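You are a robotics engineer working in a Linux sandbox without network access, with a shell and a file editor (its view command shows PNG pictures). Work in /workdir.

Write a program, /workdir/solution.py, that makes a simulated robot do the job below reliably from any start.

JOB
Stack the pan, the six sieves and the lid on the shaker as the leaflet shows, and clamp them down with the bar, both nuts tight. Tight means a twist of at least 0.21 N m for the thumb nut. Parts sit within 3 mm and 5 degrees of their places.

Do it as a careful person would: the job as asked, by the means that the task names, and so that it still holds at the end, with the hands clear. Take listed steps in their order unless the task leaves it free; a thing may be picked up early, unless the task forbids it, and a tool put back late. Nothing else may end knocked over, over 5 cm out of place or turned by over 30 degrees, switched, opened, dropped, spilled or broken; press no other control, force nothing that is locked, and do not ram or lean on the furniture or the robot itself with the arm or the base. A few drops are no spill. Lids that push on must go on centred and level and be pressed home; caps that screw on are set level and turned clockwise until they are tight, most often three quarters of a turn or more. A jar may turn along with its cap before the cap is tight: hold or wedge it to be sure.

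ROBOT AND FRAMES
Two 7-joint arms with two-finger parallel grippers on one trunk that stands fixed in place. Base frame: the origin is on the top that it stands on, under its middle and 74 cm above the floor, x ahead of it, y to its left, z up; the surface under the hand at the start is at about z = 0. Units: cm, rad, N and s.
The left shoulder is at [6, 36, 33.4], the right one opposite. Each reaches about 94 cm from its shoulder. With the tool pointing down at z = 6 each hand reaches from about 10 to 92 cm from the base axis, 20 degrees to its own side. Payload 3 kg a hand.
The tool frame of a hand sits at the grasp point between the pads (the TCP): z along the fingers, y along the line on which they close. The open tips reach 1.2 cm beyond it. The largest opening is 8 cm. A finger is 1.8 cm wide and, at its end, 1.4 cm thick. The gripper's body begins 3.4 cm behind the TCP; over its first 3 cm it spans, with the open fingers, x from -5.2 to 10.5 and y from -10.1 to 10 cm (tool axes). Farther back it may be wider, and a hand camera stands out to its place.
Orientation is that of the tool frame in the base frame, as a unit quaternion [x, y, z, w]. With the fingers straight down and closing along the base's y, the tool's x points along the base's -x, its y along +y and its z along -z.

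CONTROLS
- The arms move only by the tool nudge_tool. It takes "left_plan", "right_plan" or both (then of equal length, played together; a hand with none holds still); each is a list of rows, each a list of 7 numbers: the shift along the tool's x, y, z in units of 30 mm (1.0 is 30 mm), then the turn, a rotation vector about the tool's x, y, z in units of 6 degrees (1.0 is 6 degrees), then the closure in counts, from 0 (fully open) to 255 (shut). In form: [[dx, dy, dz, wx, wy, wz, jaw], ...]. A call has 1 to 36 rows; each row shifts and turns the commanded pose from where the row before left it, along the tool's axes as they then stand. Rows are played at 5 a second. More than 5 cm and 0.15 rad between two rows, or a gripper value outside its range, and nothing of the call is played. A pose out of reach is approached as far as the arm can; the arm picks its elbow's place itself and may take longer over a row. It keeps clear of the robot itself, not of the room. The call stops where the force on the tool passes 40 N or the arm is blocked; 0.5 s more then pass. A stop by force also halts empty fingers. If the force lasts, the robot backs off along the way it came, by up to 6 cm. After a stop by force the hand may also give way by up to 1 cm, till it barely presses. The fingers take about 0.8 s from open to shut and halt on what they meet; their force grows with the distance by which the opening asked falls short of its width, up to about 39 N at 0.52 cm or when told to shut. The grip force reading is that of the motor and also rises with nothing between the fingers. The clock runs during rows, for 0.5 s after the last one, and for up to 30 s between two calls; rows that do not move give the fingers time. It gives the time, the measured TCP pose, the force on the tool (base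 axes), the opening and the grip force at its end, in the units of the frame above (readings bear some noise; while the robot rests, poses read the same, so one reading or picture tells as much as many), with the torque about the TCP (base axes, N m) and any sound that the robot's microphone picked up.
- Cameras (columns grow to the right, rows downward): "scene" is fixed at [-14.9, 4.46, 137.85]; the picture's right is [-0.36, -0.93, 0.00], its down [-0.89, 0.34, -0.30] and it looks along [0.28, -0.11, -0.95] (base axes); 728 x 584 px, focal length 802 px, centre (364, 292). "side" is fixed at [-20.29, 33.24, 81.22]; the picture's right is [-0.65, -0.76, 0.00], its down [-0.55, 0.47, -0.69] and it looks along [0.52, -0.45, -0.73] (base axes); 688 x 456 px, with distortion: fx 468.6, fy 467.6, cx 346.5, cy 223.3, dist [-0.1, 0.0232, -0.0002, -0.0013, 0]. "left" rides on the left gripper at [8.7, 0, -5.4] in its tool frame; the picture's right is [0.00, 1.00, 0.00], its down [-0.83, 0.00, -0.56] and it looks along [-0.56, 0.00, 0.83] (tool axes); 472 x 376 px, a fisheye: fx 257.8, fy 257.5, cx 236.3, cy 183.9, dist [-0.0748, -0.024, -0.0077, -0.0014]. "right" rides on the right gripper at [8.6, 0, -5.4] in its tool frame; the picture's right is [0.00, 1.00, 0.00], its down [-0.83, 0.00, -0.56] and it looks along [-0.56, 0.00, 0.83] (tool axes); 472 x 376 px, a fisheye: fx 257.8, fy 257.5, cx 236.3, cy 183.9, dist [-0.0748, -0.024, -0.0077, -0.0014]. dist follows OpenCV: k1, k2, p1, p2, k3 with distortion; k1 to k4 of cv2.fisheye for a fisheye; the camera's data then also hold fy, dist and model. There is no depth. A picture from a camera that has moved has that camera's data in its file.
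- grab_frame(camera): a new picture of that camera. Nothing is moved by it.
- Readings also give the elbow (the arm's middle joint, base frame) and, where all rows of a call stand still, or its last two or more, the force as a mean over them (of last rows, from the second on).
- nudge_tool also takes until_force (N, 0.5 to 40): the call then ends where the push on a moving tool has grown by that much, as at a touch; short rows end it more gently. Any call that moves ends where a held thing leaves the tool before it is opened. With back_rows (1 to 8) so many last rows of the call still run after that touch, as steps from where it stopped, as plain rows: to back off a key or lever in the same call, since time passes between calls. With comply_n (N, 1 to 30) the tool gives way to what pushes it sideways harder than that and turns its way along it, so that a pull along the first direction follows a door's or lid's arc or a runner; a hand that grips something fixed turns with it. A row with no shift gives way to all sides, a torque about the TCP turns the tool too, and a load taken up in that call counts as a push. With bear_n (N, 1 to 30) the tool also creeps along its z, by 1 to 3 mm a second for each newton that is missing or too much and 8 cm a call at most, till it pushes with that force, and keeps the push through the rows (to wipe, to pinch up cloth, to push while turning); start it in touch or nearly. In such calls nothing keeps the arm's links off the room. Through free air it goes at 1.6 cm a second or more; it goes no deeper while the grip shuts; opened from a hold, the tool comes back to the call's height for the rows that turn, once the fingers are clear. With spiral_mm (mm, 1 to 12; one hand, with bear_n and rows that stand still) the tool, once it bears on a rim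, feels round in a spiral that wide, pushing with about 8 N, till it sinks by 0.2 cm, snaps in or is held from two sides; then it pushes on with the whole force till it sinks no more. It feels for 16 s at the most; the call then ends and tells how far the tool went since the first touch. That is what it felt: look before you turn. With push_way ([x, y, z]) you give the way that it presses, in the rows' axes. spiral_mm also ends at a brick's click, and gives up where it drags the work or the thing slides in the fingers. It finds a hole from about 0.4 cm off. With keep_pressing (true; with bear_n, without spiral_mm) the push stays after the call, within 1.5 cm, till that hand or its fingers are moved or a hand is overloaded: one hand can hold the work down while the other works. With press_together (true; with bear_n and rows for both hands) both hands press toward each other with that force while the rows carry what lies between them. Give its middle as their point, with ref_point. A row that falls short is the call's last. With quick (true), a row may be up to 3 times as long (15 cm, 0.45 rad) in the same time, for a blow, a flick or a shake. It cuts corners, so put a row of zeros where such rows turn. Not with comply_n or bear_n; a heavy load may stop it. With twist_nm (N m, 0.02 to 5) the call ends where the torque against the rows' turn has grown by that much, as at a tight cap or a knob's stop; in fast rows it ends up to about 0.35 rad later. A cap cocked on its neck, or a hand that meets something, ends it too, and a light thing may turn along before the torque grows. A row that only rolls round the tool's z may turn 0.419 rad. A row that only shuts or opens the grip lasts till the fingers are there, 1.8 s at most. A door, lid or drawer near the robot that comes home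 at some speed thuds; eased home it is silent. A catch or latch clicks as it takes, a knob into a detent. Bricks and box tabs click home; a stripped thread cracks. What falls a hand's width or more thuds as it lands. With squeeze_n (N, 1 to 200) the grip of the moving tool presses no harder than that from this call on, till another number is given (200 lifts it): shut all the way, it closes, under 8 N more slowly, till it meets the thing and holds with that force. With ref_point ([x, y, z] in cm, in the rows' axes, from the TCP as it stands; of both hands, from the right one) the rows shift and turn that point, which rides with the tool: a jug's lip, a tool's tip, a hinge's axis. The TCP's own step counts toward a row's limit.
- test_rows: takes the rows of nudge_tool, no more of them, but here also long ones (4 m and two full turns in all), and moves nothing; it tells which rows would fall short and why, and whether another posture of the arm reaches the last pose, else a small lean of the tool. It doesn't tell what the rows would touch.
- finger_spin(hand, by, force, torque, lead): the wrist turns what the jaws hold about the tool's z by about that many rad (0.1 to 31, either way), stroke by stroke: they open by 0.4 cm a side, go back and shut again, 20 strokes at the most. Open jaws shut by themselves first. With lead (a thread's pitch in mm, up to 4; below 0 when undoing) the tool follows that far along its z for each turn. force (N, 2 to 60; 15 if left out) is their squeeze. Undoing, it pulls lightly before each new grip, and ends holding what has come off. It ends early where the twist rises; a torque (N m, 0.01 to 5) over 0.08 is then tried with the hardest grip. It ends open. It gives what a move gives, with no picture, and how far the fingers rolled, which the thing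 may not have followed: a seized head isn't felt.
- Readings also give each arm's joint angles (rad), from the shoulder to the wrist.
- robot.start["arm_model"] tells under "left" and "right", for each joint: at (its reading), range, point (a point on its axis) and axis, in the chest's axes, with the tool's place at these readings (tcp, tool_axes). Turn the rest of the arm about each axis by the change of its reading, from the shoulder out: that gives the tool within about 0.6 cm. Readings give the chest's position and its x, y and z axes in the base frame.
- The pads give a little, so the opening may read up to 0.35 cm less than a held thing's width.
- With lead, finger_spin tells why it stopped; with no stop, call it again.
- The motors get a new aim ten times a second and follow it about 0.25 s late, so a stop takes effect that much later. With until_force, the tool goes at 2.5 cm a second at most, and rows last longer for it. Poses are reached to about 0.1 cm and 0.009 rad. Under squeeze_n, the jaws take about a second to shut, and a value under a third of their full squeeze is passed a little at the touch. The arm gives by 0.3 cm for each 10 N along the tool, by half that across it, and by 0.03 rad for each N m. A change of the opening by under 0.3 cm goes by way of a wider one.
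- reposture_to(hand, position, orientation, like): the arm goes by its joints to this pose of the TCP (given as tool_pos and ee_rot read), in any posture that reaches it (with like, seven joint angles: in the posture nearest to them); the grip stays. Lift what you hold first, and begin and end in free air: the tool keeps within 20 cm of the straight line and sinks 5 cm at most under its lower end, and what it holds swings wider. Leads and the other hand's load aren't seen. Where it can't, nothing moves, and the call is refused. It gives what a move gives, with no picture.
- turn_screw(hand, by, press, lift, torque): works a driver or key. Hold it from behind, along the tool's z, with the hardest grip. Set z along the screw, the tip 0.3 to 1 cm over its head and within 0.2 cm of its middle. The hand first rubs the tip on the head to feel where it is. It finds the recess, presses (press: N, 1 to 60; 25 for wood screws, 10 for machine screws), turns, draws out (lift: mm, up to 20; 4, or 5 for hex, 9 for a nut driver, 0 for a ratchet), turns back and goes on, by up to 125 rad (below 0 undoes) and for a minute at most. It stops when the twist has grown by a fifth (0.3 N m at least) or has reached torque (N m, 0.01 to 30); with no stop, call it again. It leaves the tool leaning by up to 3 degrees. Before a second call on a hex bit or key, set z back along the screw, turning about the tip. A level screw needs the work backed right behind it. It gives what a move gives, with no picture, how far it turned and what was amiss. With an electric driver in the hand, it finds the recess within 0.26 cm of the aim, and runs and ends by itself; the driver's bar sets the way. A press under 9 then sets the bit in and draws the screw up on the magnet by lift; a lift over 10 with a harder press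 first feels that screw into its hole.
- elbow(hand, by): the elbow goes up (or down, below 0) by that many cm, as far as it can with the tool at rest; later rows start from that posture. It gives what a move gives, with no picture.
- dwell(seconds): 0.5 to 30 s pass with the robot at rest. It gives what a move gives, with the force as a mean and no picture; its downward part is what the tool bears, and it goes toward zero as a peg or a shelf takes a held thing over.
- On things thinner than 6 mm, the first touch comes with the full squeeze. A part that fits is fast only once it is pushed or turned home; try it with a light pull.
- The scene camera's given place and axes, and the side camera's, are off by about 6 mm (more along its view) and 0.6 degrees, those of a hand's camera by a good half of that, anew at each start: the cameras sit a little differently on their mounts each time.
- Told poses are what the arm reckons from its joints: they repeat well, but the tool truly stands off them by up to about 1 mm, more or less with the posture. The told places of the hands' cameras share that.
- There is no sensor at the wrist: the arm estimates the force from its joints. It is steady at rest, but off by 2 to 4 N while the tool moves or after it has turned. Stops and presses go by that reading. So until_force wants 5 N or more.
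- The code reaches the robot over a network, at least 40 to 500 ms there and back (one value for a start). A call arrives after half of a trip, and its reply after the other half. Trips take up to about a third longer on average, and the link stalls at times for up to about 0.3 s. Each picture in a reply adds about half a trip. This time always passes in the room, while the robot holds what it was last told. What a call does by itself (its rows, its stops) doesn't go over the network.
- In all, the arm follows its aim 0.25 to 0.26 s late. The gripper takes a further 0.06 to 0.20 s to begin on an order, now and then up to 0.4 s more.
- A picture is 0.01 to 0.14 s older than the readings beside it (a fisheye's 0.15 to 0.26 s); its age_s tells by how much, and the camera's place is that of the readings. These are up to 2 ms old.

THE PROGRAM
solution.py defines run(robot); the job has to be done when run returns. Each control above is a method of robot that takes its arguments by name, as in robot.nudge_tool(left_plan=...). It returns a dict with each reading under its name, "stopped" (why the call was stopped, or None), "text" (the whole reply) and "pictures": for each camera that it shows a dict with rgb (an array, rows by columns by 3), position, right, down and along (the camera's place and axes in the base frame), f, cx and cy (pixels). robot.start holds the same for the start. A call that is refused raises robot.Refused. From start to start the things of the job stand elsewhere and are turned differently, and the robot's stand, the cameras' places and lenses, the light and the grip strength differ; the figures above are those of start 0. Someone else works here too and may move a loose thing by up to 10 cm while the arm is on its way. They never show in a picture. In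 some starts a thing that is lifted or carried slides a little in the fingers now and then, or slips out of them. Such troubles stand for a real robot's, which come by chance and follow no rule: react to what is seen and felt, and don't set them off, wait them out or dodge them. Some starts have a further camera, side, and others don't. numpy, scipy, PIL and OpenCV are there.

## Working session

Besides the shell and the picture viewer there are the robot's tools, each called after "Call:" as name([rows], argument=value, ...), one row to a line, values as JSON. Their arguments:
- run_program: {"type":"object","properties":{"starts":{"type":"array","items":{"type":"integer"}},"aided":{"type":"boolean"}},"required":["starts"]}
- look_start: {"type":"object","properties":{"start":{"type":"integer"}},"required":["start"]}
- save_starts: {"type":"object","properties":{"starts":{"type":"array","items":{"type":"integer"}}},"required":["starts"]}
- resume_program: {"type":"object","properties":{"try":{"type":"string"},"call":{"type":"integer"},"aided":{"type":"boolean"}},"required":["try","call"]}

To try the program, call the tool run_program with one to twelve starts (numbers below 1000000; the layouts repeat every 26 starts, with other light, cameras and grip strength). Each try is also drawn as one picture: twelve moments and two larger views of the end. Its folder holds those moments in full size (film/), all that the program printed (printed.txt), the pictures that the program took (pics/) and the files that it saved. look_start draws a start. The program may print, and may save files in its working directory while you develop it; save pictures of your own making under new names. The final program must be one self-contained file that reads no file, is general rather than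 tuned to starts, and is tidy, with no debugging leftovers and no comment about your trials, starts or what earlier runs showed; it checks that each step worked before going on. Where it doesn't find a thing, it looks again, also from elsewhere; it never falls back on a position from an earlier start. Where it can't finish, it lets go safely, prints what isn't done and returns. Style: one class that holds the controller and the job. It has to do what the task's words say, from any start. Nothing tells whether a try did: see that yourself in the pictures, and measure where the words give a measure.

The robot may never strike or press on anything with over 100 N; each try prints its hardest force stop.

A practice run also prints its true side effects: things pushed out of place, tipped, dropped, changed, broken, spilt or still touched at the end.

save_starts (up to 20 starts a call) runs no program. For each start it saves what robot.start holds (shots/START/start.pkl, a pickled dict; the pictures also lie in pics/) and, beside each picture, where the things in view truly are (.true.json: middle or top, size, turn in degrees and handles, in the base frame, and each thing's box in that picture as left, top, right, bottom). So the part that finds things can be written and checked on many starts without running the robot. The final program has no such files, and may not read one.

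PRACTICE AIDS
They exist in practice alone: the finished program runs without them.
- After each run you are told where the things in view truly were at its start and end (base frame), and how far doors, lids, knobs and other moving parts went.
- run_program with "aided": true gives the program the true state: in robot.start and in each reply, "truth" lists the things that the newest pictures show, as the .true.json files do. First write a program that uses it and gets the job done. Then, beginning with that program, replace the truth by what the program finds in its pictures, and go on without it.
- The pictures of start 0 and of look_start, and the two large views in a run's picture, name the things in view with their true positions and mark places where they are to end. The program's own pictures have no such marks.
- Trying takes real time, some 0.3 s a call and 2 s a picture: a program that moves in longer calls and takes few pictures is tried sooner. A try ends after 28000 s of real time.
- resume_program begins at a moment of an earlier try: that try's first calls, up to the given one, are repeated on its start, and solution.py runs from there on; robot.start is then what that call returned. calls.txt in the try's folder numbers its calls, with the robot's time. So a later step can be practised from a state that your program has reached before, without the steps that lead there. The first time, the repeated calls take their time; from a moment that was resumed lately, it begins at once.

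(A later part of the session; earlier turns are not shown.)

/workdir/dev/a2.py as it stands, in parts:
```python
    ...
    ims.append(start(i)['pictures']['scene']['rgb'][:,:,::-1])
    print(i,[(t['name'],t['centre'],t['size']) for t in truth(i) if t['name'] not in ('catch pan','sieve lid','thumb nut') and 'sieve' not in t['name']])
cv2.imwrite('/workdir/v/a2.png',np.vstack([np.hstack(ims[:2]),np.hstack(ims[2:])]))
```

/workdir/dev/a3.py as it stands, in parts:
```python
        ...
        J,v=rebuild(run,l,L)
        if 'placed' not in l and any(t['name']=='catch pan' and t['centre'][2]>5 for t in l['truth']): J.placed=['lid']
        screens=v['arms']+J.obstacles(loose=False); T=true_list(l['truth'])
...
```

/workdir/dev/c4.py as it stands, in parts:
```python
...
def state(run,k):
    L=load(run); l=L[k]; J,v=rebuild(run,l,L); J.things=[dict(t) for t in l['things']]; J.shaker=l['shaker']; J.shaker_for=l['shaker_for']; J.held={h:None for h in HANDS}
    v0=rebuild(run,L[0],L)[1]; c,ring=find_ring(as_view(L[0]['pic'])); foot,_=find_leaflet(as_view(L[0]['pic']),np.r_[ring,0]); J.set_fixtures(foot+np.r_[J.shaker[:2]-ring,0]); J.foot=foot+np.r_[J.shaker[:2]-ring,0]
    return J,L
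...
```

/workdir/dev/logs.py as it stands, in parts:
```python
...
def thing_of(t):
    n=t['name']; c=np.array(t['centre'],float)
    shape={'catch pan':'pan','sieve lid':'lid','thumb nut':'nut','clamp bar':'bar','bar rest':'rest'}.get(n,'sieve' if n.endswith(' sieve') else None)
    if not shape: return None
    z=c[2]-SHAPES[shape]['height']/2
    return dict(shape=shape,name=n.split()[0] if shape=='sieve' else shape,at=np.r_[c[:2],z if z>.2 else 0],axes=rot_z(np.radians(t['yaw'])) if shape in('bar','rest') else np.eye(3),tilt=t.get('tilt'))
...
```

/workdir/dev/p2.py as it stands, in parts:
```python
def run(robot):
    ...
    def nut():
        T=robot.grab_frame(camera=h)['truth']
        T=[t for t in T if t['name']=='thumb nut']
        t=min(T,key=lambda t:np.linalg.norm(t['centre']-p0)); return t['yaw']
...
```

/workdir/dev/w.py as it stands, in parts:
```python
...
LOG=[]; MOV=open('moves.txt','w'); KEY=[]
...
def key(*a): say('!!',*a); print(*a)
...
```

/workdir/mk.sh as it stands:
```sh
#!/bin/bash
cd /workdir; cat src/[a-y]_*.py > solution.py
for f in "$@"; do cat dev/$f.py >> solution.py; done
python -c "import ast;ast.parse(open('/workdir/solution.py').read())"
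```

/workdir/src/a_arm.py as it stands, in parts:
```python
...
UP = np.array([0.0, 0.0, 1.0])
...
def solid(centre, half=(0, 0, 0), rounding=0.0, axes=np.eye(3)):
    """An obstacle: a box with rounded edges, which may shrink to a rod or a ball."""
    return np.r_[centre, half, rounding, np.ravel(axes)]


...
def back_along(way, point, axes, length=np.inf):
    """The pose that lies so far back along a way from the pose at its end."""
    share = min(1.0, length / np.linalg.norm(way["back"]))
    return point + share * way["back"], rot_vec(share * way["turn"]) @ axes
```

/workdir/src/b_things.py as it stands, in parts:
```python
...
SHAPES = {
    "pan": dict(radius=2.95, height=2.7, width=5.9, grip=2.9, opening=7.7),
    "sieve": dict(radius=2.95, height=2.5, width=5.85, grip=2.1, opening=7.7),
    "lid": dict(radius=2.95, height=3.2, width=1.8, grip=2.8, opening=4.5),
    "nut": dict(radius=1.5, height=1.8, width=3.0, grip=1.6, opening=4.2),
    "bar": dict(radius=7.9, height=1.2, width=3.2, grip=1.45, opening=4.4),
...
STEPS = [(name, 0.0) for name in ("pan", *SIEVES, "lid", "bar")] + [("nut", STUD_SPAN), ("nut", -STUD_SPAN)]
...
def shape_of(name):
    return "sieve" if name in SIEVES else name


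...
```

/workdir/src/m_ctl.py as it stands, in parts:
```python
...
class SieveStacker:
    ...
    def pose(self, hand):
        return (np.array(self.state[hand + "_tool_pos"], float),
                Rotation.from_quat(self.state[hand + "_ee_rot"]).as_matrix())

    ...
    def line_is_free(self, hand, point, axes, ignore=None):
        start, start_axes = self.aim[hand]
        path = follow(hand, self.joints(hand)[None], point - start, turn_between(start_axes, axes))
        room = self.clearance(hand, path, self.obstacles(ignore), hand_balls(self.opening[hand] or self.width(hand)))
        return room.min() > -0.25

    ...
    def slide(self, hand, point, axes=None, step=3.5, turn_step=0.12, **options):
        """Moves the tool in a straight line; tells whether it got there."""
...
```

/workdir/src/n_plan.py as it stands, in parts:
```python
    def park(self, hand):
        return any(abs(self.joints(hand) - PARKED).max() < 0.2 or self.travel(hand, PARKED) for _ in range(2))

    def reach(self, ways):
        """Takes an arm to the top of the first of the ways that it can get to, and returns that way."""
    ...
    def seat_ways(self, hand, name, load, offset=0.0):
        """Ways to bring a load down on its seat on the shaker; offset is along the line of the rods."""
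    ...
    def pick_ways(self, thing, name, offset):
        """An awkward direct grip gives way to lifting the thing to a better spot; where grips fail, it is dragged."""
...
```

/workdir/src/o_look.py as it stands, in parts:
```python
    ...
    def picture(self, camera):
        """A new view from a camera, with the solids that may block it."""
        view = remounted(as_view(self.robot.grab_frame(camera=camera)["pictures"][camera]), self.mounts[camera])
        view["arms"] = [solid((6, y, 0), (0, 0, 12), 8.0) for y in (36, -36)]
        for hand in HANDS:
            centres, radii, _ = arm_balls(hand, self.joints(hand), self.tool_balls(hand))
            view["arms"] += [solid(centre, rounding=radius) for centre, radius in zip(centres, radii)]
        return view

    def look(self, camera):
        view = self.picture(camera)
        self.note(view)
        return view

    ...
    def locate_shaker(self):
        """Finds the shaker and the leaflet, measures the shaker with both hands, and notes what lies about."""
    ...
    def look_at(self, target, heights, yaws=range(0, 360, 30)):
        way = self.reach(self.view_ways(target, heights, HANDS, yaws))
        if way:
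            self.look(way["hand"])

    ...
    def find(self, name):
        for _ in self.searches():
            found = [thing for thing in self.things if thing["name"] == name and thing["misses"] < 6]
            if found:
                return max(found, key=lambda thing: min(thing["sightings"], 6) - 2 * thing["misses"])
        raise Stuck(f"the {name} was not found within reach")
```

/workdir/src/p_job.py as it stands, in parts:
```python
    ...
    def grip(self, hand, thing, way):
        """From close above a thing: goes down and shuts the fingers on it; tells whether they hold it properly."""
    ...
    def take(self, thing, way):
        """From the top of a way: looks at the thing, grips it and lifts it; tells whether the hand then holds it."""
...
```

```bash
cd /workdir/runs; grep -H "!! DROP\|!! SLID" */moves.txt | cut -c1-150; grep -h "slipped out" */printed.txt | sed 's/.*The /The /' | sort | uniq -c
```

```text
021_start4/moves.txt:!! SLID pan 47 [0.13 0.   0.06] [-0.  0. -0.]
022_start1/moves.txt:!! SLID pan 46 [-0.01  0.    0.17] [ 0. -2.  0.]
022_start1/moves.txt:!! SLID blue 111 [-0.02  0.    0.08] [ 0. -1.  0.]
022_start1/moves.txt:!! SLID red 233 [-0.07  0.    0.18] [-0. -2.  0.]
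022_start1/moves.txt:!! SLID bar 290 [-0.47  0.    1.7 ] [ -0. -14.   0.]
022_start1/moves.txt:!! SLID bar 311 [ 0.01 -0.    0.27] [ 0. -0.  0.]
022_start4/moves.txt:!! SLID orange 198 [-0.1   0.    0.01] [-0.  0. -0.]
022_start4/moves.txt:!! SLID nut 347 [-0.12  0.    0.59] [-0.  3.  0.]
024_start15/moves.txt:!! DROP 179 nudge [20.63, 59.76, 9.25]
024_start15/moves.txt:!! DROP 273 nudge [32.81, 6.14, 9.15]
024_start15/moves.txt:!! DROP 399 nudge [32.35, 50.76, 24.24]
024_start15/moves.txt:!! DROP 417 nudge [32.3, 50.72, 24.28]
024_start15/moves.txt:!! DROP 418 nudge [32.3, 50.73, 24.28]
024_start15/moves.txt:!! DROP 435 nudge [32.29, 50.69, 24.31]
024_start15/moves.txt:!! SLID nut 475 [ 0.03 -0.    0.69] [0. 2. 0.]
024_start22/moves.txt:!! SLID nut 333 [0.05 0.   0.33] [0. 2. 0.]
024_start25/moves.txt:!! SLID lid 253 [0.09 0.   0.29] [0. 0. 0.]
024_start7/moves.txt:!! SLID pan 46 [-0.31 -0.    0.1 ] [-0.  0. -0.]
024_start8/moves.txt:!! SLID pan 61 [0.01 0.   0.33] [-0.  0.  0.]
024_start8/moves.txt:!! SLID lid 232 [0.35 0.   0.08] [-0.  3.  0.]
029_start10/moves.txt:!! SLID bar 267 [-0.02  0.    0.34] [ 0. -0.  0.]
029_start10/moves.txt:!! DROP 299 nudge [29.13, 11.1, 24.15]
029_start11/moves.txt:!! SLID purple 72 [0.06 0.   0.4 ] [-0.  1.  0.]
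029_start11/moves.txt:!! DROP 163 nudge [15.15, -16.02, 28.05]
029_start12/moves.txt:!! DROP 170 nudge [36.45, -11.11, 27.39]
029_start13/moves.txt:!! SLID blue 95 [-0.01  0.    0.51] [ 0. -0.  0.]
029_start13/moves.txt:!! DROP 134 repos [44.53, 41.56, 13.98]
029_start2/moves.txt:!! DROP 47 repos [22.49, -39.87, 30.17]
029_start2/moves.txt:!! SLID yellow 154 [0.05 0.   0.5 ] [-0. -2.  0.]
030_start10/moves.txt:!! SLID lid 247 [ 0.06 -0.    0.29] [ 0.  0. -0.]
030_start10/moves.txt:!! DROP 264 nudge [52.71, 39.19, 12.6]
030_start18/moves.txt:!! DROP 131 nudge [21.59, -7.36, 7.75]
030_start18/moves.txt:!! DROP 194 nudge [35.01, 48.38, 10.11]
037_start53/moves.txt:!! SLID bar 227 [-0.45  0.    1.57] [  0. -13.  -0.]
037_start63/moves.txt:!! DROP 46 nudge [28.34, -18.29, 24.52]
037_start63/moves.txt:!! DROP 127 nudge [48.16, -15.16, 7.78]
037_start63/moves.txt:!! DROP 144 nudge [46.83, -13.85, 9.12]
037_start63/moves.txt:!! SLID yellow 186 [0.01 0.   0.6 ] [-0.  0. -0.]
037_start64/moves.txt:!! DROP 88 nudge [12.82, 3.04, 9.07]
037_start65/moves.txt:!! DROP 224 nudge [27.41, -5.52, 9.78]
037_start65/moves.txt:!! DROP 275 nudge [37.12, -7.78, 8.62]
037_start65/moves.txt:!! DROP 310 repos [30.7, 22.9, 31.08]
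037_start67/moves.txt:!! SLID purple 62 [-0.21  0.    0.95] [-0. -5. -0.]
037_start67/moves.txt:!! DROP 137 nudge [55.5, 16.75, 9.14]
037_start67/moves.txt:!! DROP 268 nudge [26.34, 33.92, 9.14]
037_start67/moves.txt:!! SLID bar 353 [-0.15  0.    0.3 ] [-0. -3. -0.]
037_start73/moves.txt:!! SLID purple 71 [-0.08 -0.    0.4 ] [ 0. -1.  0.]
037_start73/moves.txt:!! DROP 247 nudge [46.45, 15.77, 9.09]
037_start74/moves.txt:!! SLID bar 317 [-0.16 -0.    0.28] [ 0. -1. -0.]
      2 The bar slipped out of the left hand.
      1 The lid slipped out of the right hand.
      1 The nut slipped out of the left hand.
      1 The nut slipped out of the right hand.
      1 The pan slipped out of the left hand.
      1 The pan slipped out of the right hand.
      7 The sieve slipped out of the left hand.
      9 The sieve slipped out of the right hand.
```

```bash
cd /workdir/dev; cat > drops.py <<'E'

def PREP(J):
    g=np.random.default_rng(int(J.state['pictures']['scene']['rgb'].sum()))
    FULL={'pan':'catch pan','lid':'sieve lid','nut':'thumb nut','bar':'clamp bar'}
    plan={}; grip=J.grip
    def drop(hand,rows):
        load=J.held[hand]; J.held[hand]=None; J.opening[hand]=min(8,SHAPES[load['shape']]['width']+1.5); plan['at']=J.pose(hand)[0]; plan['lean']=round(np.degrees(load['lean']))
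        J.slide(hand,J.aim[hand][0]+rows)
    def grip2(hand,thing,way):
        o=grip(hand,thing,way)
        if o and plan['kind']=='lift':
            p,a=J.aim[hand]; J.slide(hand,*back_along(way,p,a,g.uniform(2,7)),step=2)
            if J.held[hand]: drop(hand,0*UP)
        return o
    J.grip=grip2
    def run():
        J.locate_shaker(); odd=set()
        for rnd in range(3):
            for k in g.permutation(len(STEPS)):
                name,offset=STEPS[k]
                if name in odd or J.state['clock']>1700: continue
                plan.clear(); plan['kind']=g.choice(['lift','top','move','shaker'],p=[.35,.25,.33,.07])
                try: thing=J.find(name)
                except Stuck: odd.add(name); key('LOST',name); continue
                way=J.reach(J.pick_ways(thing,name,offset))
                if not way: continue
                hand=way['hand']; J.take(thing,way)
                if J.held[hand] and plan['kind']=='shaker':
                    w=way['direct'] and J.reach(J.seat_ways(hand,name,J.held[hand],offset))
                    if not w: plan['kind']='top'
                if J.held[hand]:
                    p,a=J.aim[hand]; d=np.r_[J.shaker[:2]-p[:2],0]; d=d/np.linalg.norm(d)*min(12,np.linalg.norm(d))+2*UP
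                    drop(hand,d*(plan['kind']=='move' and J.line_is_free(hand,p+d,a)))
                if 'at' not in plan: plan.update(at=J.pose(hand)[0],lean='?',kind='real')
                J.robot.dwell(seconds=1.5); T=[]
                J.look(hand); T+=LOG[-1]['truth']; J.park(hand); J.look('scene'); T+=LOG[-1]['truth']
                T=[t for t in T if t['name']==FULL.get(name,name+' sieve')]
                if not T: odd.add(name); key('OUT',name,plan,'not seen'); continue
                t=min(T,key=lambda t:np.linalg.norm((t['centre']-plan['at'])[:2])); c=np.array(t['centre'])
                bad=t['tilt']>3 or abs(c[2]-SHAPES[shape_of(name)]['height']/2)>.3
                key('OUT',name,plan['kind'],plan['lean'],plan['at'].round(0),'->',(c-plan['at']*[1,1,0]).round(1),'rel',(c[:2]-J.shaker[:2]).round(0),'tilt',t['tilt'],'ODD' if bad else '',len(LOG))
                if bad:
                    odd.add(name)
                    for hs,y in (((30,40),0),((13,18,26),0),((13,18,26),120),((9,13,18),240)): J.look_at(c*[1,1,0],hs,range(y,y+120,30))
                    J.things=[u for u in J.things if np.linalg.norm((u['at']-c)[:2])>3]
                    J.fixtures=J.fixtures+[solid(c,rounding=min(SHAPES[shape_of(name)]['radius']+.5,5))]
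    J.run=run
E
cd ..; ./mk.sh w drops
```

```text
(no output)
```

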